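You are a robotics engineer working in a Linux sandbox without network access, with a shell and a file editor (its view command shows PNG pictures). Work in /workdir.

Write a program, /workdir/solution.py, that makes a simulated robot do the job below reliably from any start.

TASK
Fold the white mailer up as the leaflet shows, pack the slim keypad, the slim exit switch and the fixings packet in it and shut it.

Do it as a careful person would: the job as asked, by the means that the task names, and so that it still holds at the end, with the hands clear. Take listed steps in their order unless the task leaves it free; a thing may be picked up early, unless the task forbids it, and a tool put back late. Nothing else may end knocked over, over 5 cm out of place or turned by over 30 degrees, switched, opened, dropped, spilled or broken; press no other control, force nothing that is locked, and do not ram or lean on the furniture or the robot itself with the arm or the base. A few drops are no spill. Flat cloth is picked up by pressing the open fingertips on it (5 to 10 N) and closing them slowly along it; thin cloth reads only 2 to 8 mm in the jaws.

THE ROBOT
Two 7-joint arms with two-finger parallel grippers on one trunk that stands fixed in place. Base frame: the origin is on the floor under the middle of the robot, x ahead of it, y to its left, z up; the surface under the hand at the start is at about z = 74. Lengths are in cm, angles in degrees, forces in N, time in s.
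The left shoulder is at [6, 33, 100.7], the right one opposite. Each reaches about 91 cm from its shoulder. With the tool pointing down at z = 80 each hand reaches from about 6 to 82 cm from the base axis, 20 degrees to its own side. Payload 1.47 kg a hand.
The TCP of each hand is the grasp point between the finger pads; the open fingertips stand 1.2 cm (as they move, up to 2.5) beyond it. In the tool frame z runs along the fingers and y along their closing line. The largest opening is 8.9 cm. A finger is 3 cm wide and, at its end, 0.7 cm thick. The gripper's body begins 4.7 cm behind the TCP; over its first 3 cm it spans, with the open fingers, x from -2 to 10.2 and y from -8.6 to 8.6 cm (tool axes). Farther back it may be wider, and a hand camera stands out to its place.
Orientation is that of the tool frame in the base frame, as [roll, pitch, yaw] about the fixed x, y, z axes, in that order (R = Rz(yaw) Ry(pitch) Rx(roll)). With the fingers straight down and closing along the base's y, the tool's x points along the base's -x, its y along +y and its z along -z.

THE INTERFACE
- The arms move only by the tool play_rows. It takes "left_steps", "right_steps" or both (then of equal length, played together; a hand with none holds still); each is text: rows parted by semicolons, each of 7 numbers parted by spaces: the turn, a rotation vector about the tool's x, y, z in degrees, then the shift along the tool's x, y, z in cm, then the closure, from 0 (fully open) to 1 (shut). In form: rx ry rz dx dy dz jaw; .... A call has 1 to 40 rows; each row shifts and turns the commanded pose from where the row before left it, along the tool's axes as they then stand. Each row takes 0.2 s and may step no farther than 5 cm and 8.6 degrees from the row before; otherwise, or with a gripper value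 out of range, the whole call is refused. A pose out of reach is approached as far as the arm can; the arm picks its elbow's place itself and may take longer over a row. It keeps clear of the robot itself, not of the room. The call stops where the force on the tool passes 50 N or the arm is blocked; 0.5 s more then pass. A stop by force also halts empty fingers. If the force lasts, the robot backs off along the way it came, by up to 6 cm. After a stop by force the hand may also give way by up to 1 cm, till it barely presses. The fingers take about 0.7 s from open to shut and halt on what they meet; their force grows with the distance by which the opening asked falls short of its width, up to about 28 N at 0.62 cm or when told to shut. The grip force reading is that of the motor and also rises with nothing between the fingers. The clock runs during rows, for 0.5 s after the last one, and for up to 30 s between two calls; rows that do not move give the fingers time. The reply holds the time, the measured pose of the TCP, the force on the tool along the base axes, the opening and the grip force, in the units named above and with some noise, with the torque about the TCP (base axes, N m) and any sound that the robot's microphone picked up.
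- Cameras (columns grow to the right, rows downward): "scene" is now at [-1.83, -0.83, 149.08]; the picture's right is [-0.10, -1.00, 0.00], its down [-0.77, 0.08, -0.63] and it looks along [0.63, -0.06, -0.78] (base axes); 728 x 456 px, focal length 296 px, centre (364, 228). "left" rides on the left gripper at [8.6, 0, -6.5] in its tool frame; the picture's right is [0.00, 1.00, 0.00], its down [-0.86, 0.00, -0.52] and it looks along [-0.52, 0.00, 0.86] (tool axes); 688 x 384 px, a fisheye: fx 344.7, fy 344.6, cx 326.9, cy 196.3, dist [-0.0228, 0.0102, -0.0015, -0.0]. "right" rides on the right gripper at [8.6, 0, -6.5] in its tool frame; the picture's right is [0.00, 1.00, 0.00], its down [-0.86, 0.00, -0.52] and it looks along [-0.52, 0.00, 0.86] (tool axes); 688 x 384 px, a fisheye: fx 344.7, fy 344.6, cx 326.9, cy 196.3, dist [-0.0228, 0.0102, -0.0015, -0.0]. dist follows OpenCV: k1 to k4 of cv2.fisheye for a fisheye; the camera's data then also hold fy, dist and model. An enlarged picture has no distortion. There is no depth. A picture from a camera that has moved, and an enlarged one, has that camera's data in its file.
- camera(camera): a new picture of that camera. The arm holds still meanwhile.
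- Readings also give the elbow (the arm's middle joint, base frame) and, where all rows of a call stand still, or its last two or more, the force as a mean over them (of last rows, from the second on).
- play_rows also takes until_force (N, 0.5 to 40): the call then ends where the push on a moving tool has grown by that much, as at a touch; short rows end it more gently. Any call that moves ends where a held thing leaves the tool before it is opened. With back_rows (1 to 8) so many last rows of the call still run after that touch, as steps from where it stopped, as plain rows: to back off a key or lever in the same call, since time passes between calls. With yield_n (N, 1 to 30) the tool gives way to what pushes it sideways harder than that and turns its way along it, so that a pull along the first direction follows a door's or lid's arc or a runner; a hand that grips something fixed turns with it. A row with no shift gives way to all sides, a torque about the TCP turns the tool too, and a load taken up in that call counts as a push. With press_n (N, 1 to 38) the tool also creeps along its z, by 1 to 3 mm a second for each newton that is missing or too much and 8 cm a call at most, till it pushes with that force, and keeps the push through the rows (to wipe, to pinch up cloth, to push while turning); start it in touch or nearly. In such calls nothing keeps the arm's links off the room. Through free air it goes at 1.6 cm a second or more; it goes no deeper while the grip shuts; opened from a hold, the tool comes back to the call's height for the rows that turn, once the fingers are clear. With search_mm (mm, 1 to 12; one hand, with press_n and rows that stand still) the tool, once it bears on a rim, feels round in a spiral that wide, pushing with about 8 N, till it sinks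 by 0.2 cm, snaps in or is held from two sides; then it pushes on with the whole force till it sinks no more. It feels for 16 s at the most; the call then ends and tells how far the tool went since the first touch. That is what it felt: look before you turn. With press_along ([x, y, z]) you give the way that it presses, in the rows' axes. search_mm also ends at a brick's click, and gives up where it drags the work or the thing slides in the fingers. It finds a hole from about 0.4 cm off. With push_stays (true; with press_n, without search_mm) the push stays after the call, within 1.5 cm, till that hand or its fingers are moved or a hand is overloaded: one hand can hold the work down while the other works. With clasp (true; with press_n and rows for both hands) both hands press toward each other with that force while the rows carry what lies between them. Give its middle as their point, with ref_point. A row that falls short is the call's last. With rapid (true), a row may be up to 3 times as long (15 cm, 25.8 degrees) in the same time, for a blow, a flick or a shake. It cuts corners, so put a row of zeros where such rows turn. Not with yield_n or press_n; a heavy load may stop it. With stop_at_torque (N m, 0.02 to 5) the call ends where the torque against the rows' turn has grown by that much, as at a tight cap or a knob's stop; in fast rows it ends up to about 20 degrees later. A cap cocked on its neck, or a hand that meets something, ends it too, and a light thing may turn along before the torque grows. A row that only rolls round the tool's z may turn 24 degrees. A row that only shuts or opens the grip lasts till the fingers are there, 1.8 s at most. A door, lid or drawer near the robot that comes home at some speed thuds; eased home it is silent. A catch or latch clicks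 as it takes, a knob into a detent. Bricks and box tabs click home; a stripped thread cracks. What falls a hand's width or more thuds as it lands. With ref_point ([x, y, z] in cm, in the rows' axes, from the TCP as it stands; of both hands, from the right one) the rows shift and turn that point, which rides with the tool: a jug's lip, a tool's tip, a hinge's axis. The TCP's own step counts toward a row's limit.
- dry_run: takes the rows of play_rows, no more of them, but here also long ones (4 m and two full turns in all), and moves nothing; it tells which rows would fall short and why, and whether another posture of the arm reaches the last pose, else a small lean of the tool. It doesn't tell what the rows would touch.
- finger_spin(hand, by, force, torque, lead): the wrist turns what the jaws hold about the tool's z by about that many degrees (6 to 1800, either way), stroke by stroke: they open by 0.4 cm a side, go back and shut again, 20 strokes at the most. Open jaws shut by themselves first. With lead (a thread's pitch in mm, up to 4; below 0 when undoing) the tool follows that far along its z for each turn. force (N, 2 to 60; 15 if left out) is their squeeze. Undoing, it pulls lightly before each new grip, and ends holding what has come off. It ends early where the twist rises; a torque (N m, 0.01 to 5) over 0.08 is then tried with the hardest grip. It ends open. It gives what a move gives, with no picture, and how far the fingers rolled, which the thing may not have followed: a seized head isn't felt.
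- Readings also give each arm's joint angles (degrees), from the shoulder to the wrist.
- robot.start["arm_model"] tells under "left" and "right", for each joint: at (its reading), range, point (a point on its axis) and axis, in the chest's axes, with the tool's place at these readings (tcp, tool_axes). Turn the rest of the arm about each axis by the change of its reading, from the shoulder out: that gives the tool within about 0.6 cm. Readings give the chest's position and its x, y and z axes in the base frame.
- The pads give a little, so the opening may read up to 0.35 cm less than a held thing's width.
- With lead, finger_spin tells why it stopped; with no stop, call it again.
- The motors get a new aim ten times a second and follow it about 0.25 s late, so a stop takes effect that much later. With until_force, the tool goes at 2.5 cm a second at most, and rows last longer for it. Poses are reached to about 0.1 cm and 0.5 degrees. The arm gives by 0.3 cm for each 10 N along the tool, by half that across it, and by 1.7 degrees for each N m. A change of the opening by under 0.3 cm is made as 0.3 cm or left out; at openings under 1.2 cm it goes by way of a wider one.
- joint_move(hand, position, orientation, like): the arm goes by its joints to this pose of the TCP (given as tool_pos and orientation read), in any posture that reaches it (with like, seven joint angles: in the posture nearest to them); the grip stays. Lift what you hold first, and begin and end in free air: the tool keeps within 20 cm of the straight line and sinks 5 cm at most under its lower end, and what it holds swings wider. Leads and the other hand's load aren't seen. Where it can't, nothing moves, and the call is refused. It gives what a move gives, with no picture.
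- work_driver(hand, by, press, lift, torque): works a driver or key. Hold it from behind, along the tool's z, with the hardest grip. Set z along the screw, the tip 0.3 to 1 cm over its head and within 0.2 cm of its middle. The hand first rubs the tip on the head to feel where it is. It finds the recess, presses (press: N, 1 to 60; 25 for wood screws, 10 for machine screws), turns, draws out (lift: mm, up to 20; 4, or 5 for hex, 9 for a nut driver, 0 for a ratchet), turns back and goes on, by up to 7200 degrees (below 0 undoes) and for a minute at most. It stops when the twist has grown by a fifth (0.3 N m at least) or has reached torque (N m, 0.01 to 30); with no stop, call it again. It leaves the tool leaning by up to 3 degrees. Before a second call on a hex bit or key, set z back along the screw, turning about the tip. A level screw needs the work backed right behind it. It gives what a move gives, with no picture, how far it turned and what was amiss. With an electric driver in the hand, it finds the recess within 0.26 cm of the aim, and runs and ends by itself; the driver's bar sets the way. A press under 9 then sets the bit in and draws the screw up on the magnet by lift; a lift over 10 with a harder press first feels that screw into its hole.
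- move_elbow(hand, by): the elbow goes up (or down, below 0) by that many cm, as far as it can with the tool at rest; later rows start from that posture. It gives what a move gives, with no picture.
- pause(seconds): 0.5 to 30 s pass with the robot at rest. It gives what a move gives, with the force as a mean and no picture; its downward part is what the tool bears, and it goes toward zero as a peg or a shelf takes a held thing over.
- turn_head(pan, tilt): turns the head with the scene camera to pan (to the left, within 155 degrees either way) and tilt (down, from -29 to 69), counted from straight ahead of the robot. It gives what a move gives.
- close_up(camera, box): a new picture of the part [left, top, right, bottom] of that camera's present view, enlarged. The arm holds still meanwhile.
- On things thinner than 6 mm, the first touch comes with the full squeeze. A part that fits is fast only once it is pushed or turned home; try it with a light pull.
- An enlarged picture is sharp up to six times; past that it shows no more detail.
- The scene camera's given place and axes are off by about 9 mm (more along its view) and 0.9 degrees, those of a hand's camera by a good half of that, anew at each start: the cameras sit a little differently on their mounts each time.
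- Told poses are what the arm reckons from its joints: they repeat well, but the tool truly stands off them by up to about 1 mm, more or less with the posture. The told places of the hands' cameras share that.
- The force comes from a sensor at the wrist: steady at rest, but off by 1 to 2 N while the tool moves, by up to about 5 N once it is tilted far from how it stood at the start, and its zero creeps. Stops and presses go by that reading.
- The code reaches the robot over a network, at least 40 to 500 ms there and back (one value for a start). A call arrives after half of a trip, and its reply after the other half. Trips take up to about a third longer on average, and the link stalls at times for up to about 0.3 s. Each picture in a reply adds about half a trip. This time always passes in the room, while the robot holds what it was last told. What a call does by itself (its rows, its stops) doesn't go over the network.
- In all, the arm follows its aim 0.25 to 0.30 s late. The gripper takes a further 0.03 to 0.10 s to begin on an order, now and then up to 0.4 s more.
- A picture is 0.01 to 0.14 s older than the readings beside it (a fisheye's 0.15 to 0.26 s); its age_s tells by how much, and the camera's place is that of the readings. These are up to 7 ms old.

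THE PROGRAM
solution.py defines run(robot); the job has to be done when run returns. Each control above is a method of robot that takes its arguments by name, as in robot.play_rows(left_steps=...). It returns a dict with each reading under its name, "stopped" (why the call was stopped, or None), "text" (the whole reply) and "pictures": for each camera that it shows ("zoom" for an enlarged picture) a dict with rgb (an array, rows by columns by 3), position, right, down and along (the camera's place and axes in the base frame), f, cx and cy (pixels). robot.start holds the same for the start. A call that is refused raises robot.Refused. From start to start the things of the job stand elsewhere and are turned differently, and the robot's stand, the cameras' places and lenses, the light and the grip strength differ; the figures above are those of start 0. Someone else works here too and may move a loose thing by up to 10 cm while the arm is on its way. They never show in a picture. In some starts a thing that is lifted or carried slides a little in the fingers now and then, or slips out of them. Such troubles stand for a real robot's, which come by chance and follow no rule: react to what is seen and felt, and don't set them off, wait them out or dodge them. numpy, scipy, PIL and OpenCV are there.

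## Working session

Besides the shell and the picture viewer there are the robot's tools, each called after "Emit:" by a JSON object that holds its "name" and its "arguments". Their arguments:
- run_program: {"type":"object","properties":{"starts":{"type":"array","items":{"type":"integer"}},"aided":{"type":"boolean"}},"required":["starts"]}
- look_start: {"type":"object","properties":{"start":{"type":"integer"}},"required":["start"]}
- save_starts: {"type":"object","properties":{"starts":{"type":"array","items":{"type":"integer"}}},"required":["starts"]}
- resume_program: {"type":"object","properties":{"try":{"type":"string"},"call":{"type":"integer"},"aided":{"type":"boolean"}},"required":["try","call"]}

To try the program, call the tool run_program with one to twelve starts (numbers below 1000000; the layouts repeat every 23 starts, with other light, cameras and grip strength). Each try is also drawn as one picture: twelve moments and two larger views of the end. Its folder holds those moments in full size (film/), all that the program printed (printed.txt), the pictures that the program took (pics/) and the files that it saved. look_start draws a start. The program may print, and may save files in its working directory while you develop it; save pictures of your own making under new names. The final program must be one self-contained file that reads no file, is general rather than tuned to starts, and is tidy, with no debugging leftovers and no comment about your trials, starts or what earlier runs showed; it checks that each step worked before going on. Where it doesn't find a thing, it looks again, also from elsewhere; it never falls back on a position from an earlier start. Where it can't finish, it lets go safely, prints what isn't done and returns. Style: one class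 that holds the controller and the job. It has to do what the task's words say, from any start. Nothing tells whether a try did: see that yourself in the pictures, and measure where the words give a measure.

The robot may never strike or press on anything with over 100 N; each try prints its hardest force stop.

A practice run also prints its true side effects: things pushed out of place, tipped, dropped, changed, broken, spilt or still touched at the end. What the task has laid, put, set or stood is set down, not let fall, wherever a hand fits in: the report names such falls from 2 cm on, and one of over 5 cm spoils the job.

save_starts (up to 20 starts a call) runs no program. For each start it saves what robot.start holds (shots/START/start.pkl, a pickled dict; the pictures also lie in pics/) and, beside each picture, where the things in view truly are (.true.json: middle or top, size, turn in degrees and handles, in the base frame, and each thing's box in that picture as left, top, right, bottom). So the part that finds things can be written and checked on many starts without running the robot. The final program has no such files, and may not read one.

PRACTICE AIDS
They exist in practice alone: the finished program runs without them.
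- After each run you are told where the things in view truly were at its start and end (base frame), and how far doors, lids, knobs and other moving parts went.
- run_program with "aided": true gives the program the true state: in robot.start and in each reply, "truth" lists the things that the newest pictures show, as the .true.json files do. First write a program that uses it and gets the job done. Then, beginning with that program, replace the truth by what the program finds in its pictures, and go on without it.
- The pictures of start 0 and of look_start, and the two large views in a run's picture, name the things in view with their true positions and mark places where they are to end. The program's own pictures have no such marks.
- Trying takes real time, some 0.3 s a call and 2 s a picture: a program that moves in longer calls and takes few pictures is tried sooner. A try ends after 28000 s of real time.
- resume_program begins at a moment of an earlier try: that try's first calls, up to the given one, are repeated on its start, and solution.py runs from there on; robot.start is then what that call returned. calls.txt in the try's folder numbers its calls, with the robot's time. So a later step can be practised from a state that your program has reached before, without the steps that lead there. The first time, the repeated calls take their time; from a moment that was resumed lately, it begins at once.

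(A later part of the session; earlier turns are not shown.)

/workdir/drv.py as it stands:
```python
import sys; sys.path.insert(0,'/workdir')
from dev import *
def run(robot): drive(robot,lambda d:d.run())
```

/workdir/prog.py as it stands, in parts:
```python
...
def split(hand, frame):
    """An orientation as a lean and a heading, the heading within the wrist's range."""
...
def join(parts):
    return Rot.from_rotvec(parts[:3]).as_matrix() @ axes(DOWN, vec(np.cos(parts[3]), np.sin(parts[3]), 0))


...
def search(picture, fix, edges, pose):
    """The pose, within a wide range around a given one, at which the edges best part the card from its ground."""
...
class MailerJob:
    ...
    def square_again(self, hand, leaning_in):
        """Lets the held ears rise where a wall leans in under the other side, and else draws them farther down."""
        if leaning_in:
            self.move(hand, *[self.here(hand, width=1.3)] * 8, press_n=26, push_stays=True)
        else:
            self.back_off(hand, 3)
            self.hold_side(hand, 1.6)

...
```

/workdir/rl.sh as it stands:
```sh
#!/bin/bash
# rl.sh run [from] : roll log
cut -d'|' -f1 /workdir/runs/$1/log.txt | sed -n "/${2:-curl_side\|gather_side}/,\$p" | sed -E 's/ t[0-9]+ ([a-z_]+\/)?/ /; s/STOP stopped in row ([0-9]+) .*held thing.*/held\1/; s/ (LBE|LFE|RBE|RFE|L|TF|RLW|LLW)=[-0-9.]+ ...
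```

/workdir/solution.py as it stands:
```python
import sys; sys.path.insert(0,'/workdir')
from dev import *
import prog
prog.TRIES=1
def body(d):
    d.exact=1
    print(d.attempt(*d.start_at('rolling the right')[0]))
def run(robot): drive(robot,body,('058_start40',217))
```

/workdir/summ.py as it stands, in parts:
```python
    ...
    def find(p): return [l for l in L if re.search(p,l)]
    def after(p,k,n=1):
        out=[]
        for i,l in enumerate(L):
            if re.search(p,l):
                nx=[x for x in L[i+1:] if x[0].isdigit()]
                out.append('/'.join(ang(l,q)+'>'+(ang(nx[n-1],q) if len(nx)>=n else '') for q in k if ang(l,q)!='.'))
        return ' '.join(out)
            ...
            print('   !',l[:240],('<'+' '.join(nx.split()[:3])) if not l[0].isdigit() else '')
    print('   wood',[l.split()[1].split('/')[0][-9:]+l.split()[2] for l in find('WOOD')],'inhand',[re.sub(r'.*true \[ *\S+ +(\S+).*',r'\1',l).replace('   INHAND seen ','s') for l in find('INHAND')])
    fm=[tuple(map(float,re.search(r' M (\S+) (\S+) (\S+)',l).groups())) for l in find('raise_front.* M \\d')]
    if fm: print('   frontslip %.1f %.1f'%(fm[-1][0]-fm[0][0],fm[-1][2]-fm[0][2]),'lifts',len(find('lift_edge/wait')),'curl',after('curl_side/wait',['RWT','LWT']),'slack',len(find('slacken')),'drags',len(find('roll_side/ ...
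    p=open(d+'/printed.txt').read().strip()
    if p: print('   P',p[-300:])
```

```bash
cd /workdir; ./rl.sh 061_start40 'STEP rolling the right' | grep -vE 'SEE|transfer' | head -34 | cut -c1-165
```

```text
STEP rolling the right side in @ 217
218 back_off:791 L[-8.4 2.0 0.4] F[-0.6 0.2 1.9] w7.97 g0 BW=76.1 FW=72.1 RIW=16.3 RWT=4.3 held2
219 back_off:791 L[-7.9 1.9 10.0] F[-0.2 -0.2 0.7] w7.01 g0 BW=75.9 FW=72.1 RIW=16.3 RWT=4.3 
221 pinch:753 L[-9.6 -0.2 4.5] F[-0.1 -0.2 0.8] w4.51 g0 BW=75.9 FW=72.1 RIW=16.3 RWT=4.3 
222 pinch:755 L[-10.0 -0.3 1.4] F[-0.2 0.2 0.6] w0.29 g25 BW=75.8 FW=72.1 RIW=16.2 RWT=4.2 
223 press:423 L[-9.9 -0.2 0.3] F[-6.3 -5.4 25.2] w0.31 g25 BW=86.6 FW=83.1 LOW=0.5 RIW=16.2 RWT=4.2 
224 roll_side:965 R[26.0 -0.3 6.5] F[-0.6 -0.8 0.4] w0.00 g23 BW=86.6 FW=83.1 RIW=16.2 RWT=4.2 
226 curl_side:929 R[17.1 -0.1 6.5] F[-0.2 -0.4 0.1] w0.00 g23 RIW=16.2 ROW=44.2 RWT=4.2 
227 curl_side:930 R[11.4 -0.0 7.7] F[0.2 -0.8 0.1] w0.00 g23 RIW=16.2 ROW=82.1 RWT=4.8 
228 curl_side:931 R[8.8 0.0 6.5] F[0.3 -0.0 9.1] w0.00 g22 RIW=25.0 ROW=90.4 RWT=72.6 
229 press:423 R[8.8 0.0 6.4] F[0.8 -2.0 10.4] w0.00 g23 RIW=25.4 ROW=90.4 RWT=77.0 
230 curl_side:935 R[9.2 -0.1 7.0] F[-0.2 1.3 2.0] w0.00 g22 RIW=21.4 ROW=86.7 RWT=62.1 
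231 back_off:791 L[-9.9 -0.3 3.2] F[0.0 0.3 0.4] w4.49 g0 RIW=21.9 ROW=85.5 RWT=63.6 
233 pinch:753 L[-9.8 -0.1 4.5] F[-0.1 0.1 0.4] w4.49 g0 RIW=21.9 ROW=85.5 RWT=63.6 
234 pinch:755 L[-9.7 -0.2 1.6] F[-1.9 1.0 3.0] w0.31 g25 RIW=22.2 ROW=85.4 RWT=63.7 
235 press:423 L[-9.5 -0.2 0.3] F[-6.9 -4.0 26.7] w0.41 g25 RIW=22.2 ROW=85.4 RWT=63.2 
236 curl_side:937 R[9.0 -0.2 6.4] F[2.3 -2.9 9.7] w0.00 g23 RIW=24.6 ROW=87.1 RWT=78.5 
237 press:423 R[8.8 -0.2 5.9] F[-0.3 -1.6 12.7] w0.00 g22 RIW=27.2 ROW=87.6 RWT=93.5 
238 wait:341 L[-9.6 -0.1 0.3] F[-6.1 -3.2 26.1] w0.41 g26 R[8.7 -0.2 5.8] F[-1.7 -1.2 9.7] w0.00 g22 RIW=26.4 ROW=88.3 RWT=98.2 
239 curl_side:940 R[9.7 -0.1 6.9] F[-0.5 0.0 -0.2] w6.00 g0 RIW=16.6 ROW=87.6 RWT=82.6 
240 curl_side:942 R[9.6 -0.2 5.1] F[0.0 0.3 1.8] w6.00 g0 RIW=29.3 ROW=87.6 RWT=84.6 
241 roll_side:969 R[8.5 -0.2 1.0] F[-1.9 -1.0 0.4] w4.20 g0 BW=91.3 FW=90.9 RIW=49.7 ROW=88.8 RWT=97.8 
242 roll_side:971 R[9.7 -0.2 1.2] F[-5.1 0.8 0.4] w1.49 g7 RIW=102.4 ROW=89.5 RWT=71.5 
243 roll_side:975 R[10.0 -0.1 1.0] F[-3.5 -0.3 0.0] w0.96 g8 RIW=109.9 ROW=90.0 RWT=70.1 
244 press:423 R[10.0 0.1 0.3] F[4.7 -7.9 31.4] w0.91 g17 FW=91.0 RIW=99.4 ROW=90.2 RWT=81.0 heard: click, click 
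245 roll_side:977 R[9.7 0.1 0.1] F[-3.9 2.3 17.1] w1.68 g4 FW=91.0 RIW=99.0 ROW=89.7 RWT=81.2 
246 roll_side:980 R[10.2 -0.4 6.5] F[0.3 -1.9 5.2] w0.00 g23 RIW=97.8 ROW=90.4 RWT=81.5 
247 touch:416 R[10.2 -0.5 6.5] F[0.7 -0.0 1.5] w0.00 g23 RIW=97.7 ROW=89.9 RWT=81.5 
248 press:423 R[10.1 -0.4 6.4] F[1.2 -2.8 11.3] w0.00 g23 RIW=97.7 ROW=90.4 RWT=81.6 
249 press:423 R[10.1 -0.4 6.3] F[5.2 -7.9 25.5] w0.00 g22 RIW=90.2 ROW=90.5 RWT=90.2 
250 roll_side:984 R[24.1 -0.1 13.0] F[-0.6 -0.1 -0.1] w4.01 g0 BW=91.2 FW=91.0 RWT=89.3 
```

```bash
cd /workdir && sed -i 's/self.hold_side(hand, 1.6)/self.hold_side(hand, 1.5)/' prog.py && python - <<'E'
s=open('summ.py').read()
old=s[s.index("    for i,l in enumerate(L):\n        if re.search('STOP"):s.index("    print('   wood'")]
new='''    shown=[]
    for i,l in enumerate(L):
        if re.search('STOP (?!.*held thing)|out of reach|thud|RETREAT|JUMP',l):
            nx=next((x for x in L[i:] if x[0].isdigit()),'')
            if 'JUMP' in l and re.search('slide_blank|spread',nx): continue
            t=re.sub(r' [LR]\\[.*?( (STOP|heard|left hand|right hand))',r'\\1',l).replace('out of reach, approached as far as the arm can','OOR')
            shown.append('   ! '+t.strip()[:170]+((' <'+' '.join(nx.split()[:3:2])) if not l[0].isdigit() else ''))
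    print('\\n'.join(shown[:7]+(['   ! ...%d more'%(len(shown)-7)] if len(shown)>7 else [])),end='\\n' if shown else '')
'''
s=s.replace(old,new).replace("len(find('slacken'))","len(find('square_again'))").replace("p[-300:]","p[-200:]")
open('summ.py','w').write(s)
E
cp drv.py solution.py; python -c "import prog"
```

```text
(no output)
```

Emit:
{"name": "run_program", "arguments": {"starts": [30,31,34,36,38,41,43,44,45], "aided": true}}

```text
start 30: the program ran to its end; ended at 1180 s after 446 calls; force stops 1, the hardest at 50 N; side effects: none; picture: runs/062_start30/film.png
truly, at the start (base frame, cm): white mailer middle [49.7, 6.0, 74.1], turned -99.0 degrees; slim keypad middle [55.3, 40.3, 74.8], turned 38.0 degrees; white mailer inside top [50.1, 5.9, 74.3], turned -99.0 degrees; slim exit switch middle [56.6, -19.0, 74.8], turned -27.0 degrees; fixings packet middle [71.9, -17.5, 74.8], turned -33.0 degrees; white mailer left inner wall middle [52.8, 25.9, 74.1], turned to 0.0 degrees (shut 90.0, open 0.0); white mailer left wall top middle [52.3, 22.6, 74.1], turned to 0.0 degrees (shut 90.0, open 0.0); white mailer left front ear middle [42.7, 20.0, 74.1], turned to -0.0 degrees (shut 90.0, open 0.0); white mailer left outer wall middle [51.7, 19.2, 74.1], turned to 0.0 degrees (shut 90.0, open 0.0); white mailer left back ear middle [60.6, 17.2, 74.1], turned to 0.0 degrees (shut 90.0, open 0.0); white mailer right wall top middle [47.2, -10.6, 74.1], turned to 0.0 degrees (shut 90.0, open 0.0); white mailer front wall middle [40.7, 7.4, 74.1], turned to 0.0 degrees (shut 90.0, open 0.0); white mailer right inner wall middle [46.7, -13.9, 74.1], turned to 0.0 degrees (shut 90.0, open 0.0); white mailer right outer wall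 middle [47.7, -7.2, 74.1], turned to 0.0 degrees (shut 90.0, open 0.0); white mailer right front ear middle [38.8, -5.2, 74.1], turned to -0.0 degrees (shut 90.0, open 0.0); white mailer right back ear middle [56.8, -8.0, 74.1], turned to 0.0 degrees (shut 90.0, open 0.0)
truly, at the end (base frame, cm): white mailer middle [44.6, -6.8, 74.1], turned -91.0 degrees; slim keypad middle [44.0, -0.6, 75.1], turned -91.0 degrees; white mailer right wall top middle [44.4, -16.8, 80.3], turned to 86.2 degrees (shut 90.0, open 0.0); white mailer right lid wing middle [44.3, -16.0, 77.8], turned to 89.0 degrees (shut 90.0, open 0.0); white mailer right outer wall middle [44.4, -17.1, 77.2], turned to 89.6 degrees (shut 90.0, open 0.0); white mailer right inner wall middle [44.4, -16.4, 77.3], turned to 93.1 degrees (shut 90.0, open 0.0); white mailer right back ear middle [47.7, -16.8, 77.0], turned to 89.6 degrees (shut 90.0, open 0.0); white mailer lid middle [44.6, -6.8, 80.1], turned to 90.4 degrees (shut 90.0, open 0.0); white mailer left wall top middle [44.8, 3.3, 80.2], turned to 92.1 degrees (shut 90.0, open 0.0); white mailer tuck flap middle [38.7, -6.6, 77.2], turned to 89.2 degrees (shut 90.0, open 0.0); white mailer front wall middle [38.4, -6.6, 77.2], turned to 89.1 degrees (shut 90.0, open 0.0); white mailer left outer wall middle [44.8, 3.6, 77.2], turned to 89.6 degrees (shut 90.0, open 0.0); white mailer back wall middle [50.6, -6.9, 77.2], turned to 91.2 degrees (shut 90.0, open 0.0); white mailer left lid wing middle [44.7, 2.5, 77.8], turned to 89.0 degrees (shut 90.0, open 0.0); white mailer left inner wall middle [44.8, 2.9, 77.2], turned to 87.2 degrees (shut 90.0, open 0.0)
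truly, parts that move: white mailer left inner wall turns from 90 (shut) to 0 (open) degrees: 0 at the start, 0 to 108.8 on the way, 87.2 at the end; white mailer left wall top turns from 90 (shut) to 0 (open) degrees: 0 at the start, -0.3 to 98.6 on the way, 92.1 at the end; white mailer left front ear turns from 90 (shut) to 0 (open) degrees: -0 at the start, -0 to 145.2 on the way, 89.5 at the end; white mailer left outer wall turns from 90 (shut) to 0 (open) degrees: 0 at the start, -2.6 to 90.5 on the way, 89.6 at the end; white mailer left back ear turns from 90 (shut) to 0 (open) degrees: 0 at the start, -4.3 to 144.3 on the way, 89.6 at the end; white mailer right wall top turns from 90 (shut) to 0 (open) degrees: 0 at the start, -0.1 to 94 on the way, 86.2 at the end; white mailer front wall turns from 90 (shut) to 0 (open) degrees: 0 at the start, 0 to 130.1 on the way, 89.1 at the end; white mailer right inner wall turns from 90 (shut) to 0 (open) degrees: 0 at the start, 0 to 108.7 on the way, 93.1 at the end
Setback in rolling the right side in: stopped in row 6 (right hand): the force on the tool passed its limit at 50 N (the readings are from after the stop); the commanded pose is now the measured one.
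The mailer is folded, packed and shut.

start 31: the program ran to its end; ended at 970 s after 390 calls; force stops 0; side effects: none; picture: runs/062_start31/film.png
truly, at the start (base frame, cm): white mailer middle [58.8, -4.0, 74.1], turned -85.0 degrees; slim keypad middle [57.7, 45.0, 74.8], turned 20.0 degrees; white mailer inside top [59.2, -4.0, 74.3], turned -85.0 degrees; slim exit switch middle [73.6, -20.8, 74.8], turned 169.0 degrees; fixings packet middle [72.9, -31.4, 74.8], turned 156.0 degrees; white mailer left front ear middle [48.7, 7.9, 74.1], turned to -0.0 degrees (shut 90.0, open 0.0); white mailer right front ear middle [50.8, -17.5, 74.1], turned to -0.0 degrees (shut 90.0, open 0.0); white mailer left inner wall middle [57.1, 16.0, 74.1], turned to 0.0 degrees (shut 90.0, open 0.0); white mailer left wall top middle [57.4, 12.7, 74.1], turned to 0.0 degrees (shut 90.0, open 0.0); white mailer left outer wall middle [57.6, 9.3, 74.1], turned to 0.0 degrees (shut 90.0, open 0.0); white mailer front wall middle [49.6, -4.8, 74.1], turned to 0.0 degrees (shut 90.0, open 0.0); white mailer right wall top middle [60.2, -20.8, 74.1], turned to 0.0 degrees (shut 90.0, open 0.0); white mailer right outer wall middle [59.9, -17.4, 74.1], turned to 0.0 degrees (shut 90.0, open 0.0); white mailer right inner wall middle [60.4, -24.1, 74.1], turned to 0.0 degrees (shut 90.0, open 0.0); white mailer left back ear middle [66.7, 9.4, 74.1], turned to 0.0 degrees (shut 90.0, open 0.0); white mailer back wall middle [67.9, -3.3, 74.1], turned to -0.0 degrees (shut 90.0, open 0.0)
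truly, at the end (base frame, cm): white mailer middle [45.0, -7.3, 74.1], turned -89.0 degrees; slim keypad middle [44.5, -1.6, 75.1], turned -87.0 degrees; white mailer right wall top middle [45.3, -17.3, 80.3], turned to 85.2 degrees (shut 90.0, open 0.0); white mailer right lid wing middle [45.3, -16.5, 77.8], turned to 89.0 degrees (shut 90.0, open 0.0); white mailer right outer wall middle [45.3, -17.6, 77.2], turned to 89.6 degrees (shut 90.0, open 0.0); white mailer right inner wall middle [45.3, -16.9, 77.3], turned to 94.1 degrees (shut 90.0, open 0.0); white mailer right back ear middle [48.7, -17.2, 77.0], turned to 89.6 degrees (shut 90.0, open 0.0); white mailer lid middle [45.1, -7.3, 80.1], turned to 90.5 degrees (shut 90.0, open 0.0); white mailer left wall top middle [44.8, 2.7, 80.2], turned to 91.1 degrees (shut 90.0, open 0.0); white mailer tuck flap middle [39.2, -7.4, 77.2], turned to 89.2 degrees (shut 90.0, open 0.0); white mailer front wall middle [38.9, -7.5, 77.2], turned to 89.1 degrees (shut 90.0, open 0.0); white mailer left outer wall middle [44.8, 3.1, 77.2], turned to 89.5 degrees (shut 90.0, open 0.0); white mailer back wall middle [51.1, -7.1, 77.2], turned to 91.2 degrees (shut 90.0, open 0.0); white mailer left lid wing middle [44.8, 1.9, 77.8], turned to 89.0 degrees (shut 90.0, open 0.0); white mailer left inner wall middle [44.8, 2.3, 77.2], turned to 88.3 degrees (shut 90.0, open 0.0)
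truly, parts that move: white mailer left front ear turns from 90 (shut) to 0 (open) degrees: -0 at the start, -0 to 142.9 on the way, 89.5 at the end; white mailer right front ear turns from 90 (shut) to 0 (open) degrees: -0 at the start, -0 to 144.6 on the way, 89.5 at the end; white mailer left inner wall turns from 90 (shut) to 0 (open) degrees: 0 at the start, 0 to 102.5 on the way, 88.3 at the end; white mailer left wall top turns from 90 (shut) to 0 (open) degrees: 0 at the start, -0.1 to 98.8 on the way, 91.1 at the end; white mailer left outer wall turns from 90 (shut) to 0 (open) degrees: 0 at the start, -3.6 to 90.5 on the way, 89.5 at the end; white mailer front wall turns from 90 (shut) to 0 (open) degrees: 0 at the start, 0 to 133 on the way, 89.1 at the end; white mailer right wall top turns from 90 (shut) to 0 (open) degrees: 0 at the start, 0 to 99.1 on the way, 85.2 at the end; white mailer right outer wall turns from 90 (shut) to 0 (open) degrees: 0 at the start, 0 to 90.5 on the way, 89.6 at the end
The mailer is folded, packed and shut.

start 34: the program ran to its end; ended at 1229 s after 459 calls; force stops 0; side effects: none; picture: runs/062_start34/film.png
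truly, at the start (base frame, cm): white mailer middle [48.9, 3.2, 74.1], turned -101.0 degrees; slim keypad middle [64.9, 29.3, 74.8], turned 49.0 degrees; white mailer inside top [49.3, 3.1, 74.3], turned -101.0 degrees; slim exit switch middle [63.3, -27.9, 74.8], turned -65.0 degrees; fixings packet middle [66.7, -18.9, 74.8], turned -84.0 degrees; white mailer right inner wall middle [45.1, -16.5, 74.1], turned to 0.0 degrees (shut 90.0, open 0.0); white mailer right wall top middle [45.7, -13.3, 74.1], turned to 0.0 degrees (shut 90.0, open 0.0); white mailer right back ear middle [55.4, -11.0, 74.1], turned to 0.0 degrees (shut 90.0, open 0.0); white mailer right outer wall middle [46.3, -9.9, 74.1], turned to 0.0 degrees (shut 90.0, open 0.0); white mailer right lid wing middle [64.7, -11.5, 74.1], turned to 0.0 degrees (shut 90.0, open 0.0); white mailer left front ear middle [42.4, 17.4, 74.1], turned to -0.0 degrees (shut 90.0, open 0.0); white mailer left outer wall middle [51.4, 16.4, 74.1], turned to 0.0 degrees (shut 90.0, open 0.0); white mailer left wall top middle [52.1, 19.7, 74.1], turned to 0.0 degrees (shut 90.0, open 0.0); white mailer front wall middle [39.9, 5.0, 74.1], turned to 0.0 degrees (shut 90.0, open 0.0); white mailer left inner wall middle [52.7, 23.0, 74.1], turned to 0.0 degrees (shut 90.0, open 0.0); white mailer right front ear middle [37.6, -7.6, 74.1], turned to -0.0 degrees (shut 90.0, open 0.0)
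truly, at the end (base frame, cm): white mailer middle [44.1, -6.2, 74.1], turned -93.0 degrees; slim keypad middle [43.9, 0.0, 75.1], turned -93.0 degrees; white mailer right wall top middle [43.6, -16.2, 80.3], turned to 89.4 degrees (shut 90.0, open 0.0); white mailer right lid wing middle [43.6, -15.4, 77.8], turned to 89.6 degrees (shut 90.0, open 0.0); white mailer right outer wall middle [43.6, -16.5, 77.2], turned to 89.5 degrees (shut 90.0, open 0.0); white mailer right inner wall middle [43.6, -15.8, 77.3], turned to 89.9 degrees (shut 90.0, open 0.0); white mailer right back ear middle [46.9, -16.3, 77.0], turned to 89.6 degrees (shut 90.0, open 0.0); white mailer lid middle [44.1, -6.2, 80.1], turned to 90.5 degrees (shut 90.0, open 0.0); white mailer left wall top middle [44.6, 3.8, 80.2], turned to 92.7 degrees (shut 90.0, open 0.0); white mailer tuck flap middle [38.2, -5.9, 77.2], turned to 89.1 degrees (shut 90.0, open 0.0); white mailer front wall middle [37.9, -5.9, 77.2], turned to 89.1 degrees (shut 90.0, open 0.0); white mailer left outer wall middle [44.6, 4.2, 77.2], turned to 89.6 degrees (shut 90.0, open 0.0); white mailer back wall middle [50.2, -6.5, 77.2], turned to 91.2 degrees (shut 90.0, open 0.0); white mailer left lid wing middle [44.5, 3.1, 77.8], turned to 89.0 degrees (shut 90.0, open 0.0); white mailer left inner wall middle [44.6, 3.5, 77.2], turned to 86.6 degrees (shut 90.0, open 0.0)
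truly, parts that move: white mailer right inner wall turns from 90 (shut) to 0 (open) degrees: 0 at the start, 0 to 101.1 on the way, 89.9 at the end; white mailer right wall top turns from 90 (shut) to 0 (open) degrees: 0 at the start, -0.1 to 94.2 on the way, 89.4 at the end; white mailer right back ear turns from 90 (shut) to 0 (open) degrees: 0 at the start, -1.2 to 140.6 on the way, 89.6 at the end; white mailer right outer wall turns from 90 (shut) to 0 (open) degrees: 0 at the start, 0 to 90.5 on the way, 89.5 at the end; white mailer right lid wing turns from 90 (shut) to 0 (open) degrees: 0 at the start, -1.5 to 153.2 on the way, 89.6 at the end; white mailer left front ear turns from 90 (shut) to 0 (open) degrees: -0 at the start, -0 to 144 on the way, 89.5 at the end; white mailer left outer wall turns from 90 (shut) to 0 (open) degrees: 0 at the start, -2.6 to 90.4 on the way, 89.6 at the end; white mailer left wall top turns from 90 (shut) to 0 (open) degrees: 0 at the start, -0.3 to 98.9 on the way, 92.7 at the end
Setback in packing the keypad: a pose is out of reach.
While drawing back: a pose is out of reach.
While drawing back: a pose is out of reach.
The mailer is folded, packed and shut.

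start 36: the program ran to its end; ended at 1139 s after 437 calls; force stops 0; side effects: none; picture: runs/062_start36/film.png
truly, at the start (base frame, cm): white mailer middle [56.5, 3.9, 74.1], turned -113.0 degrees; slim keypad middle [66.9, 39.4, 74.8], turned 9.0 degrees; white mailer inside top [56.9, 3.8, 74.3], turned -113.0 degrees; slim exit switch middle [52.6, -28.5, 74.8], turned -33.0 degrees; fixings packet middle [76.0, -23.6, 74.8], turned 97.0 degrees; white mailer right inner wall middle [48.8, -14.6, 74.1], turned to 0.0 degrees (shut 90.0, open 0.0); white mailer right wall top middle [50.1, -11.6, 74.1], turned to 0.0 degrees (shut 90.0, open 0.0); white mailer right outer wall middle [51.4, -8.4, 74.1], turned to 0.0 degrees (shut 90.0, open 0.0); white mailer right front ear middle [43.3, -4.3, 74.1], turned to -0.0 degrees (shut 90.0, open 0.0); white mailer right back ear middle [60.0, -11.3, 74.1], turned to 0.0 degrees (shut 90.0, open 0.0); white mailer left front ear middle [53.0, 19.2, 74.1], turned to -0.0 degrees (shut 90.0, open 0.0); white mailer front wall middle [48.0, 7.5, 74.1], turned to 0.0 degrees (shut 90.0, open 0.0); white mailer right lid wing middle [69.1, -13.7, 74.1], turned to 0.0 degrees (shut 90.0, open 0.0); white mailer left outer wall middle [61.7, 16.3, 74.1], turned to 0.0 degrees (shut 90.0, open 0.0); white mailer left wall top middle [62.9, 19.5, 74.1], turned to 0.0 degrees (shut 90.0, open 0.0); white mailer back wall middle [65.0, 0.4, 74.1], turned to -0.0 degrees (shut 90.0, open 0.0)
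truly, at the end (base frame, cm): white mailer middle [49.1, -6.2, 74.1], turned -93.0 degrees; slim keypad middle [48.8, 0.0, 75.1], turned -92.0 degrees; white mailer right wall top middle [48.6, -16.2, 80.3], turned to 88.3 degrees (shut 90.0, open 0.0); white mailer right lid wing middle [48.6, -15.4, 77.8], turned to 89.0 degrees (shut 90.0, open 0.0); white mailer right outer wall middle [48.6, -16.5, 77.2], turned to 89.5 degrees (shut 90.0, open 0.0); white mailer right inner wall middle [48.6, -15.8, 77.3], turned to 91.0 degrees (shut 90.0, open 0.0); white mailer right back ear middle [52.0, -16.4, 77.0], turned to 89.6 degrees (shut 90.0, open 0.0); white mailer lid middle [49.1, -6.2, 80.1], turned to 90.5 degrees (shut 90.0, open 0.0); white mailer left wall top middle [49.6, 3.8, 80.2], turned to 92.5 degrees (shut 90.0, open 0.0); white mailer tuck flap middle [43.2, -5.9, 77.2], turned to 89.1 degrees (shut 90.0, open 0.0); white mailer front wall middle [42.9, -5.9, 77.2], turned to 89.1 degrees (shut 90.0, open 0.0); white mailer back wall middle [55.2, -6.5, 77.2], turned to 91.2 degrees (shut 90.0, open 0.0); white mailer left outer wall middle [49.6, 4.1, 77.2], turned to 89.6 degrees (shut 90.0, open 0.0); white mailer left lid wing middle [49.5, 3.0, 77.8], turned to 89.0 degrees (shut 90.0, open 0.0); white mailer left inner wall middle [49.6, 3.4, 77.2], turned to 86.9 degrees (shut 90.0, open 0.0)
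truly, parts that move: white mailer right inner wall turns from 90 (shut) to 0 (open) degrees: 0 at the start, 0 to 100.1 on the way, 91 at the end; white mailer right wall top turns from 90 (shut) to 0 (open) degrees: 0 at the start, 0 to 94.6 on the way, 88.3 at the end; white mailer right outer wall turns from 90 (shut) to 0 (open) degrees: 0 at the start, 0 to 90.4 on the way, 89.5 at the end; white mailer right front ear turns from 90 (shut) to 0 (open) degrees: -0 at the start, -0 to 144.3 on the way, 89.5 at the end; white mailer right back ear turns from 90 (shut) to 0 (open) degrees: 0 at the start, -1.2 to 142.1 on the way, 89.6 at the end; white mailer left front ear turns from 90 (shut) to 0 (open) degrees: -0 at the start, -0 to 146 on the way, 89.7 at the end; white mailer front wall turns from 90 (shut) to 0 (open) degrees: 0 at the start, 0 to 131 on the way, 89.1 at the end; white mailer right lid wing turns from 90 (shut) to 0 (open) degrees: 0 at the start, -1.5 to 148.5 on the way, 89 at the end
Setback in rolling the left side in: the tabs have not clicked home.
The mailer is folded, packed and shut.

start 38: the program ran to its end; ended at 533 s after 259 calls; force stops 0; side effects: none; picture: runs/062_start38/film.png
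truly, at the start (base frame, cm): white mailer middle [56.8, -1.1, 74.1], turned -119.0 degrees; slim keypad middle [69.3, 35.6, 74.8], turned 148.0 degrees; white mailer inside top [57.2, -1.3, 74.3], turned -119.0 degrees; slim exit switch middle [68.1, -32.3, 74.8], turned 52.0 degrees; fixings packet middle [54.1, -36.7, 74.8], turned 67.0 degrees; white mailer left front ear middle [55.0, 14.4, 74.1], turned to -0.0 degrees (shut 90.0, open 0.0); white mailer right inner wall middle [47.2, -18.8, 74.1], turned to 0.0 degrees (shut 90.0, open 0.0); white mailer right wall top middle [48.8, -15.9, 74.1], turned to 0.0 degrees (shut 90.0, open 0.0); white mailer front wall middle [48.8, 3.3, 74.1], turned to 0.0 degrees (shut 90.0, open 0.0); white mailer right outer wall middle [50.4, -12.9, 74.1], turned to 0.0 degrees (shut 90.0, open 0.0); white mailer right front ear middle [42.8, -8.0, 74.1], turned to -0.0 degrees (shut 90.0, open 0.0); white mailer right back ear middle [58.7, -16.7, 74.1], turned to 0.0 degrees (shut 90.0, open 0.0); white mailer left outer wall middle [63.3, 10.6, 74.1], turned to 0.0 degrees (shut 90.0, open 0.0); white mailer left wall top middle [64.9, 13.6, 74.1], turned to 0.0 degrees (shut 90.0, open 0.0); white mailer left inner wall middle [66.5, 16.5, 74.1], turned to 0.0 degrees (shut 90.0, open 0.0); white mailer right lid wing middle [67.4, -20.0, 74.1], turned to 0.0 degrees (shut 90.0, open 0.0)
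truly, at the end (base frame, cm): white mailer middle [48.3, -6.2, 74.1], turned -91.0 degrees; slim keypad middle [69.3, 35.6, 74.8], turned 148.0 degrees; white mailer inside top [48.7, -6.2, 74.3], turned -91.0 degrees; slim exit switch middle [68.1, -40.3, 74.8], turned 90.0 degrees; fixings packet middle [59.2, -48.4, 74.8], turned 90.0 degrees; white mailer right inner wall middle [48.0, -26.3, 74.2], turned to 0.0 degrees (shut 90.0, open 0.0); white mailer right wall top middle [48.0, -23.0, 74.2], turned to 0.1 degrees (shut 90.0, open 0.0); white mailer right outer wall middle [48.1, -19.6, 74.2], turned to 0.0 degrees (shut 90.0, open 0.0); white mailer right front ear middle [39.0, -18.8, 74.2], turned to 0.0 degrees (shut 90.0, open 0.0); white mailer right back ear middle [57.1, -19.1, 74.2], turned to 0.0 degrees (shut 90.0, open 0.0)
truly, parts that move: white mailer left front ear turns from 90 (shut) to 0 (open) degrees: -0 at the start, -0 to -0 on the way, 0 at the end; white mailer right inner wall turns from 90 (shut) to 0 (open) degrees: 0 at the start, 0 to 0 on the way, 0 at the end; white mailer right wall top turns from 90 (shut) to 0 (open) degrees: 0 at the start, 0 to 0.1 on the way, 0.1 at the end; white mailer front wall turns from 90 (shut) to 0 (open) degrees: 0 at the start, 0 to 0 on the way, 0 at the end; white mailer right outer wall turns from 90 (shut) to 0 (open) degrees: 0 at the start, 0 to 0.2 on the way, 0 at the end; white mailer right front ear turns from 90 (shut) to 0 (open) degrees: -0 at the start, -0 to -0 on the way, 0 at the end; white mailer right back ear turns from 90 (shut) to 0 (open) degrees: 0 at the start, 0 to 0 on the way, 0 at the end; white mailer left outer wall turns from 90 (shut) to 0 (open) degrees: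 0 at the start, 0 to 0 on the way, -0 at the end
Setback in laying out the blank: a pose is out of reach.
While drawing back: a pose is out of reach.
While drawing back: a pose is out of reach.
Setback in laying out the blank: a pose is out of reach.
While drawing back: a pose is out of reach.
While drawing back: a pose is out of reach.
Setback in laying out the blank: a pose is out of reach.
While drawing back: a pose is out of reach.
While drawing back: a pose is out of reach.
Setback in laying out the blank: a pose is out of reach.
While drawing back: a pose is out of reach.
While drawing back: a pose is out of reach.
Setback in laying out the blank: a pose is out of reach.
While drawing back: a pose is out of reach.
While drawing back: a pose is out of reach.
Setback in laying out the blank: a pose is out of reach.
While drawing back: a pose is out of reach.
While drawing back: a pose is out of reach.
Not done: laying out the blank, raising the back wall, raising the front wall, folding the left back ear, folding the left front ear, folding the right back ear, folding the right front ear, raising the right side, rolling the right side in, raising the left side, rolling the left side in, packing the keypad, packing the exit switch, packing the fixings packet, folding the left wing, folding the right wing, folding the tuck flap, shutting the lid, clearing the hands.

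start 41: the program ran to its end; ended at 1075 s after 434 calls; force stops 0; side effects: none; picture: runs/062_start41/film.png
truly, at the start (base frame, cm): white mailer middle [59.5, 8.7, 74.1], turned -131.0 degrees; slim keypad middle [58.5, 36.7, 74.8], turned 10.0 degrees; white mailer inside top [59.8, 8.4, 74.3], turned -131.0 degrees; slim exit switch middle [59.2, -20.4, 74.8], turned 3.0 degrees; fixings packet middle [71.0, -24.8, 74.8], turned -177.0 degrees; white mailer left front ear middle [60.9, 24.2, 74.1], turned to -0.0 degrees (shut 90.0, open 0.0); white mailer front wall middle [52.5, 14.7, 74.1], turned to 0.0 degrees (shut 90.0, open 0.0); white mailer left outer wall middle [68.2, 18.8, 74.1], turned to 0.0 degrees (shut 90.0, open 0.0); white mailer left wall top middle [70.5, 21.3, 74.1], turned to 0.0 degrees (shut 90.0, open 0.0); white mailer left inner wall middle [72.6, 23.9, 74.1], turned to 0.0 degrees (shut 90.0, open 0.0); white mailer right inner wall middle [46.3, -6.5, 74.1], turned to 0.0 degrees (shut 90.0, open 0.0); white mailer right wall top middle [48.4, -4.0, 74.1], turned to 0.0 degrees (shut 90.0, open 0.0); white mailer right front ear middle [44.3, 5.0, 74.1], turned to -0.0 degrees (shut 90.0, open 0.0); white mailer left back ear middle [74.6, 12.3, 74.1], turned to 0.0 degrees (shut 90.0, open 0.0); white mailer right outer wall middle [50.7, -1.5, 74.1], turned to 0.0 degrees (shut 90.0, open 0.0); white mailer back wall middle [66.4, 2.6, 74.1], turned to -0.0 degrees (shut 90.0, open 0.0)
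truly, at the end (base frame, cm): white mailer middle [44.9, -7.0, 74.1], turned -94.0 degrees; slim keypad middle [44.6, -1.3, 75.1], turned -92.0 degrees; white mailer right wall top middle [44.1, -17.0, 80.2], turned to 92.1 degrees (shut 90.0, open 0.0); white mailer right lid wing middle [44.2, -16.2, 77.8], turned to 89.9 degrees (shut 90.0, open 0.0); white mailer right outer wall middle [44.1, -17.3, 77.2], turned to 89.6 degrees (shut 90.0, open 0.0); white mailer right inner wall middle [44.2, -16.6, 77.2], turned to 87.2 degrees (shut 90.0, open 0.0); white mailer right back ear middle [47.5, -17.2, 77.0], turned to 89.6 degrees (shut 90.0, open 0.0); white mailer lid middle [44.9, -7.0, 80.1], turned to 90.5 degrees (shut 90.0, open 0.0); white mailer tuck flap middle [39.0, -6.5, 77.2], turned to 89.1 degrees (shut 90.0, open 0.0); white mailer front wall middle [38.7, -6.5, 77.2], turned to 89.1 degrees (shut 90.0, open 0.0); white mailer left wall top middle [45.7, 3.0, 80.2], turned to 90.6 degrees (shut 90.0, open 0.0); white mailer back wall middle [51.0, -7.5, 77.2], turned to 91.2 degrees (shut 90.0, open 0.0); white mailer left outer wall middle [45.7, 3.3, 77.2], turned to 89.5 degrees (shut 90.0, open 0.0); white mailer left lid wing middle [45.6, 2.2, 77.8], turned to 89.0 degrees (shut 90.0, open 0.0); white mailer left inner wall middle [45.7, 2.6, 77.2], turned to 88.8 degrees (shut 90.0, open 0.0)
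truly, parts that move: white mailer left front ear turns from 90 (shut) to 0 (open) degrees: -0 at the start, -0 to 143.4 on the way, 89.5 at the end; white mailer front wall turns from 90 (shut) to 0 (open) degrees: 0 at the start, 0 to 131.6 on the way, 89.1 at the end; white mailer left outer wall turns from 90 (shut) to 0 (open) degrees: 0 at the start, -3.2 to 90.4 on the way, 89.5 at the end; white mailer left wall top turns from 90 (shut) to 0 (open) degrees: 0 at the start, -0.3 to 99 on the way, 90.6 at the end; white mailer left inner wall turns from 90 (shut) to 0 (open) degrees: 0 at the start, 0 to 99 on the way, 88.8 at the end; white mailer right inner wall turns from 90 (shut) to 0 (open) degrees: 0 at the start, 0 to 109.3 on the way, 87.2 at the end; white mailer right wall top turns from 90 (shut) to 0 (open) degrees: 0 at the start, 0 to 96.1 on the way, 92.1 at the end; white mailer right front ear turns from 90 (shut) to 0 (open) degrees: -0 at the start, -0 to 143.6 on the way, 89.5 at the end
Setback in folding the right wing: a pose is out of reach.
While drawing back: a pose is out of reach.
While drawing back: a pose is out of reach.
The mailer is folded, packed and shut.

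start 43: the program ran to its end; ended at 1086 s after 428 calls; force stops 0; side effects: none; picture: runs/062_start43/film.png
truly, at the start (base frame, cm): white mailer middle [50.3, 1.2, 74.1], turned -92.0 degrees; slim keypad middle [54.0, 34.9, 74.8], turned -97.0 degrees; white mailer inside top [50.7, 1.2, 74.3], turned -92.0 degrees; slim exit switch middle [59.8, -38.0, 74.8], turned -170.0 degrees; fixings packet middle [70.2, -21.0, 74.8], turned 12.0 degrees; white mailer left front ear middle [41.8, 14.3, 74.1], turned to -0.0 degrees (shut 90.0, open 0.0); white mailer left outer wall middle [50.8, 14.6, 74.1], turned to 0.0 degrees (shut 90.0, open 0.0); white mailer left wall top middle [51.0, 18.0, 74.1], turned to 0.0 degrees (shut 90.0, open 0.0); white mailer left inner wall middle [51.1, 21.3, 74.1], turned to 0.0 degrees (shut 90.0, open 0.0); white mailer front wall middle [41.2, 1.5, 74.1], turned to 0.0 degrees (shut 90.0, open 0.0); white mailer left back ear middle [59.9, 13.6, 74.1], turned to 0.0 degrees (shut 90.0, open 0.0); white mailer back wall middle [59.5, 0.8, 74.1], turned to -0.0 degrees (shut 90.0, open 0.0); white mailer right inner wall middle [49.6, -18.9, 74.1], turned to 0.0 degrees (shut 90.0, open 0.0); white mailer right front ear middle [40.8, -11.2, 74.1], turned to -0.0 degrees (shut 90.0, open 0.0); white mailer right wall top middle [49.7, -15.6, 74.1], turned to 0.0 degrees (shut 90.0, open 0.0); white mailer right outer wall middle [49.8, -12.2, 74.1], turned to 0.0 degrees (shut 90.0, open 0.0)
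truly, at the end (base frame, cm): white mailer middle [44.5, -7.3, 74.1], turned -94.0 degrees; slim keypad middle [44.2, -1.8, 75.1], turned -92.0 degrees; white mailer right wall top middle [43.9, -17.3, 80.2], turned to 92.4 degrees (shut 90.0, open 0.0); white mailer right lid wing middle [43.9, -16.6, 77.8], turned to 89.0 degrees (shut 90.0, open 0.0); white mailer right outer wall middle [43.8, -17.7, 77.2], turned to 89.6 degrees (shut 90.0, open 0.0); white mailer right inner wall middle [43.9, -17.0, 77.2], turned to 86.9 degrees (shut 90.0, open 0.0); white mailer right back ear middle [47.2, -17.6, 77.0], turned to 89.6 degrees (shut 90.0, open 0.0); white mailer lid middle [44.6, -7.3, 80.1], turned to 90.5 degrees (shut 90.0, open 0.0); white mailer left wall top middle [45.2, 2.7, 80.2], turned to 91.8 degrees (shut 90.0, open 0.0); white mailer tuck flap middle [38.7, -6.9, 77.2], turned to 89.1 degrees (shut 90.0, open 0.0); white mailer front wall middle [38.4, -6.9, 77.2], turned to 89.1 degrees (shut 90.0, open 0.0); white mailer left outer wall middle [45.2, 3.0, 77.2], turned to 89.6 degrees (shut 90.0, open 0.0); white mailer left lid wing middle [45.2, 1.9, 77.8], turned to 89.0 degrees (shut 90.0, open 0.0); white mailer back wall middle [50.6, -7.7, 77.2], turned to 91.2 degrees (shut 90.0, open 0.0); white mailer left inner wall middle [45.2, 2.3, 77.2], turned to 87.5 degrees (shut 90.0, open 0.0)
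truly, parts that move: white mailer left front ear turns from 90 (shut) to 0 (open) degrees: -0 at the start, -0 to 145.2 on the way, 89.9 at the end; white mailer left outer wall turns from 90 (shut) to 0 (open) degrees: 0 at the start, -2.8 to 90.4 on the way, 89.6 at the end; white mailer left wall top turns from 90 (shut) to 0 (open) degrees: 0 at the start, -0.3 to 99 on the way, 91.8 at the end; white mailer left inner wall turns from 90 (shut) to 0 (open) degrees: 0 at the start, 0 to 98.8 on the way, 87.5 at the end; white mailer front wall turns from 90 (shut) to 0 (open) degrees: 0 at the start, 0 to 130.1 on the way, 89.1 at the end; white mailer left back ear turns from 90 (shut) to 0 (open) degrees: 0 at the start, -4 to 141.9 on the way, 89.9 at the end; white mailer back wall turns from 90 (shut) to 0 (open) degrees: -0 at the start, -0 to 128.2 on the way, 91.2 at the end; white mailer right inner wall turns from 90 (shut) to 0 (open) degrees: 0 at the start, 0 to 98.8 on the way, 86.9 at the end
Setback in shutting the lid: the lid stands ajar.
The mailer is folded, packed and shut.

start 44: the program ran to its end; ended at 1145 s after 469 calls; force stops 0; side effects: none; picture: runs/062_start44/film.png
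truly, at the start (base frame, cm): white mailer middle [56.2, -2.8, 74.1], turned -114.0 degrees; slim keypad middle [72.4, 41.2, 74.8], turned 179.0 degrees; white mailer inside top [56.6, -3.0, 74.3], turned -114.0 degrees; slim exit switch middle [70.0, -30.4, 74.8], turned -72.0 degrees; fixings packet middle [50.3, -34.6, 74.8], turned -61.0 degrees; white mailer left front ear middle [53.0, 12.5, 74.1], turned to -0.0 degrees (shut 90.0, open 0.0); white mailer front wall middle [47.8, 0.9, 74.1], turned to 0.0 degrees (shut 90.0, open 0.0); white mailer right inner wall middle [48.1, -21.2, 74.1], turned to 0.0 degrees (shut 90.0, open 0.0); white mailer right wall top middle [49.4, -18.2, 74.1], turned to 0.0 degrees (shut 90.0, open 0.0); white mailer left outer wall middle [61.6, 9.4, 74.1], turned to 0.0 degrees (shut 90.0, open 0.0); white mailer right front ear middle [42.8, -10.8, 74.1], turned to -0.0 degrees (shut 90.0, open 0.0); white mailer right outer wall middle [50.8, -15.1, 74.1], turned to 0.0 degrees (shut 90.0, open 0.0); white mailer left wall top middle [63.0, 12.5, 74.1], turned to 0.0 degrees (shut 90.0, open 0.0); white mailer left inner wall middle [64.3, 15.6, 74.1], turned to 0.0 degrees (shut 90.0, open 0.0); white mailer right back ear middle [59.4, -18.1, 74.1], turned to 0.0 degrees (shut 90.0, open 0.0); white mailer left back ear middle [69.6, 5.2, 74.1], turned to 0.0 degrees (shut 90.0, open 0.0)
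truly, at the end (base frame, cm): white mailer middle [44.2, -7.1, 74.1], turned -93.0 degrees; slim keypad middle [44.2, -1.3, 75.1], turned 87.0 degrees; white mailer right wall top middle [43.6, -17.1, 80.2], turned to 90.5 degrees (shut 90.0, open 0.0); white mailer right lid wing middle [43.6, -16.3, 77.8], turned to 89.0 degrees (shut 90.0, open 0.0); white mailer right outer wall middle [43.6, -17.4, 77.2], turned to 89.6 degrees (shut 90.0, open 0.0); white mailer right inner wall middle [43.6, -16.7, 77.2], turned to 88.8 degrees (shut 90.0, open 0.0); white mailer right back ear middle [46.9, -17.3, 77.0], turned to 89.6 degrees (shut 90.0, open 0.0); white mailer lid middle [44.2, -7.1, 80.1], turned to 90.5 degrees (shut 90.0, open 0.0); white mailer left wall top middle [44.8, 2.9, 80.2], turned to 92.6 degrees (shut 90.0, open 0.0); white mailer tuck flap middle [38.3, -6.7, 77.2], turned to 89.2 degrees (shut 90.0, open 0.0); white mailer front wall middle [38.0, -6.7, 77.2], turned to 89.1 degrees (shut 90.0, open 0.0); white mailer left outer wall middle [44.8, 3.3, 77.2], turned to 89.6 degrees (shut 90.0, open 0.0); white mailer back wall middle [50.3, -7.5, 77.2], turned to 91.2 degrees (shut 90.0, open 0.0); white mailer left lid wing middle [44.7, 2.1, 77.8], turned to 89.0 degrees (shut 90.0, open 0.0); white mailer left inner wall middle [44.8, 2.5, 77.2], turned to 86.7 degrees (shut 90.0, open 0.0)
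truly, parts that move: white mailer left front ear turns from 90 (shut) to 0 (open) degrees: -0 at the start, -0 to 144.8 on the way, 89.5 at the end; white mailer front wall turns from 90 (shut) to 0 (open) degrees: 0 at the start, 0 to 132.9 on the way, 89.1 at the end; white mailer right inner wall turns from 90 (shut) to 0 (open) degrees: 0 at the start, 0 to 108.8 on the way, 88.8 at the end; white mailer right wall top turns from 90 (shut) to 0 (open) degrees: 0 at the start, 0 to 99.1 on the way, 90.5 at the end; white mailer left outer wall turns from 90 (shut) to 0 (open) degrees: 0 at the start, -1 to 90.4 on the way, 89.6 at the end; white mailer right front ear turns from 90 (shut) to 0 (open) degrees: -0 at the start, -0 to 143.6 on the way, 89.5 at the end; white mailer right outer wall turns from 90 (shut) to 0 (open) degrees: 0 at the start, 0 to 90.5 on the way, 89.6 at the end; white mailer left wall top turns from 90 (shut) to 0 (open) degrees: 0 at the start, -0.3 to 99 on the way, 92.6 at the end
Setback in laying out the blank: the exit switch is not in the fingers.
While drawing back: a pose is out of reach.
Setback in packing the keypad: a pose is out of reach.
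While drawing back: a pose is out of reach.
While drawing back: a pose is out of reach.
The mailer is folded, packed and shut.

start 45: the program ran to its end; ended at 1113 s after 437 calls; force stops 1, the hardest at 53 N; side effects: none; picture: runs/062_start45/film.png
truly, at the start (base frame, cm): white mailer middle [60.3, 10.4, 74.1], turned -70.0 degrees; slim keypad middle [64.5, 36.8, 74.8], turned -139.0 degrees; white mailer inside top [60.6, 10.5, 74.3], turned -70.0 degrees; slim exit switch middle [61.6, -34.4, 74.8], turned -69.0 degrees; fixings packet middle [59.0, -23.6, 74.8], turned 173.0 degrees; white mailer right front ear middle [56.1, -4.7, 74.1], turned to -0.0 degrees (shut 90.0, open 0.0); white mailer left front ear middle [47.4, 19.3, 74.1], turned to -0.0 degrees (shut 90.0, open 0.0); white mailer front wall middle [51.6, 7.3, 74.1], turned to 0.0 degrees (shut 90.0, open 0.0); white mailer right wall top middle [66.0, -5.4, 74.1], turned to 0.0 degrees (shut 90.0, open 0.0); white mailer right outer wall middle [64.8, -2.2, 74.1], turned to 0.0 degrees (shut 90.0, open 0.0); white mailer right inner wall middle [67.1, -8.5, 74.1], turned to 0.0 degrees (shut 90.0, open 0.0); white mailer left outer wall middle [55.7, 23.0, 74.1], turned to 0.0 degrees (shut 90.0, open 0.0); white mailer left wall top middle [54.5, 26.2, 74.1], turned to 0.0 degrees (shut 90.0, open 0.0); white mailer left inner wall middle [53.4, 29.3, 74.1], turned to 0.0 degrees (shut 90.0, open 0.0); white mailer left back ear middle [64.4, 25.5, 74.1], turned to 0.0 degrees (shut 90.0, open 0.0); white mailer right back ear middle [73.1, 1.5, 74.1], turned to 0.0 degrees (shut 90.0, open 0.0)
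truly, at the end (base frame, cm): white mailer middle [44.4, -8.2, 74.1], turned -90.0 degrees; slim keypad middle [44.0, -1.9, 75.1], turned 90.0 degrees; white mailer right wall top middle [44.4, -18.2, 80.2], turned to 91.8 degrees (shut 90.0, open 0.0); white mailer right lid wing middle [44.4, -17.4, 77.8], turned to 89.0 degrees (shut 90.0, open 0.0); white mailer right outer wall middle [44.4, -18.5, 77.2], turned to 89.6 degrees (shut 90.0, open 0.0); white mailer right inner wall middle [44.4, -17.8, 77.2], turned to 87.5 degrees (shut 90.0, open 0.0); white mailer right back ear middle [47.8, -18.2, 77.0], turned to 89.6 degrees (shut 90.0, open 0.0); white mailer lid middle [44.4, -8.2, 80.1], turned to 90.5 degrees (shut 90.0, open 0.0); white mailer left wall top middle [44.3, 1.9, 80.2], turned to 92.2 degrees (shut 90.0, open 0.0); white mailer tuck flap middle [38.5, -8.2, 77.2], turned to 89.1 degrees (shut 90.0, open 0.0); white mailer front wall middle [38.2, -8.2, 77.2], turned to 89.1 degrees (shut 90.0, open 0.0); white mailer left outer wall middle [44.3, 2.2, 77.2], turned to 89.6 degrees (shut 90.0, open 0.0); white mailer back wall middle [50.5, -8.1, 77.2], turned to 91.2 degrees (shut 90.0, open 0.0); white mailer left lid wing middle [44.3, 1.1, 77.8], turned to 89.0 degrees (shut 90.0, open 0.0); white mailer left inner wall middle [44.3, 1.5, 77.2], turned to 87.2 degrees (shut 90.0, open 0.0)
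truly, parts that move: white mailer right front ear turns from 90 (shut) to 0 (open) degrees: -0 at the start, -0 to 144.5 on the way, 89.5 at the end; white mailer left front ear turns from 90 (shut) to 0 (open) degrees: -0 at the start, -0 to 144.9 on the way, 89.5 at the end; white mailer front wall turns from 90 (shut) to 0 (open) degrees: 0 at the start, 0 to 132.5 on the way, 89.1 at the end; white mailer right wall top turns from 90 (shut) to 0 (open) degrees: 0 at the start, 0 to 99.2 on the way, 91.8 at the end; white mailer right outer wall turns from 90 (shut) to 0 (open) degrees: 0 at the start, 0 to 90.4 on the way, 89.6 at the end; white mailer right inner wall turns from 90 (shut) to 0 (open) degrees: 0 at the start, 0 to 99.2 on the way, 87.5 at the end; white mailer left outer wall turns from 90 (shut) to 0 (open) degrees: 0 at the start, -2.7 to 90.5 on the way, 89.6 at the end; white mailer left wall top turns from 90 (shut) to 0 (open) degrees: 0 at the start, -0.3 to 99.1 on the way, 92.2 at the end
Setback in rolling the left side in: stopped in row 6 (left hand): the force on the tool passed its limit at 53 N (the readings are from after the stop); the commanded pose is now the measured one.
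The mailer is folded, packed and shut.
```

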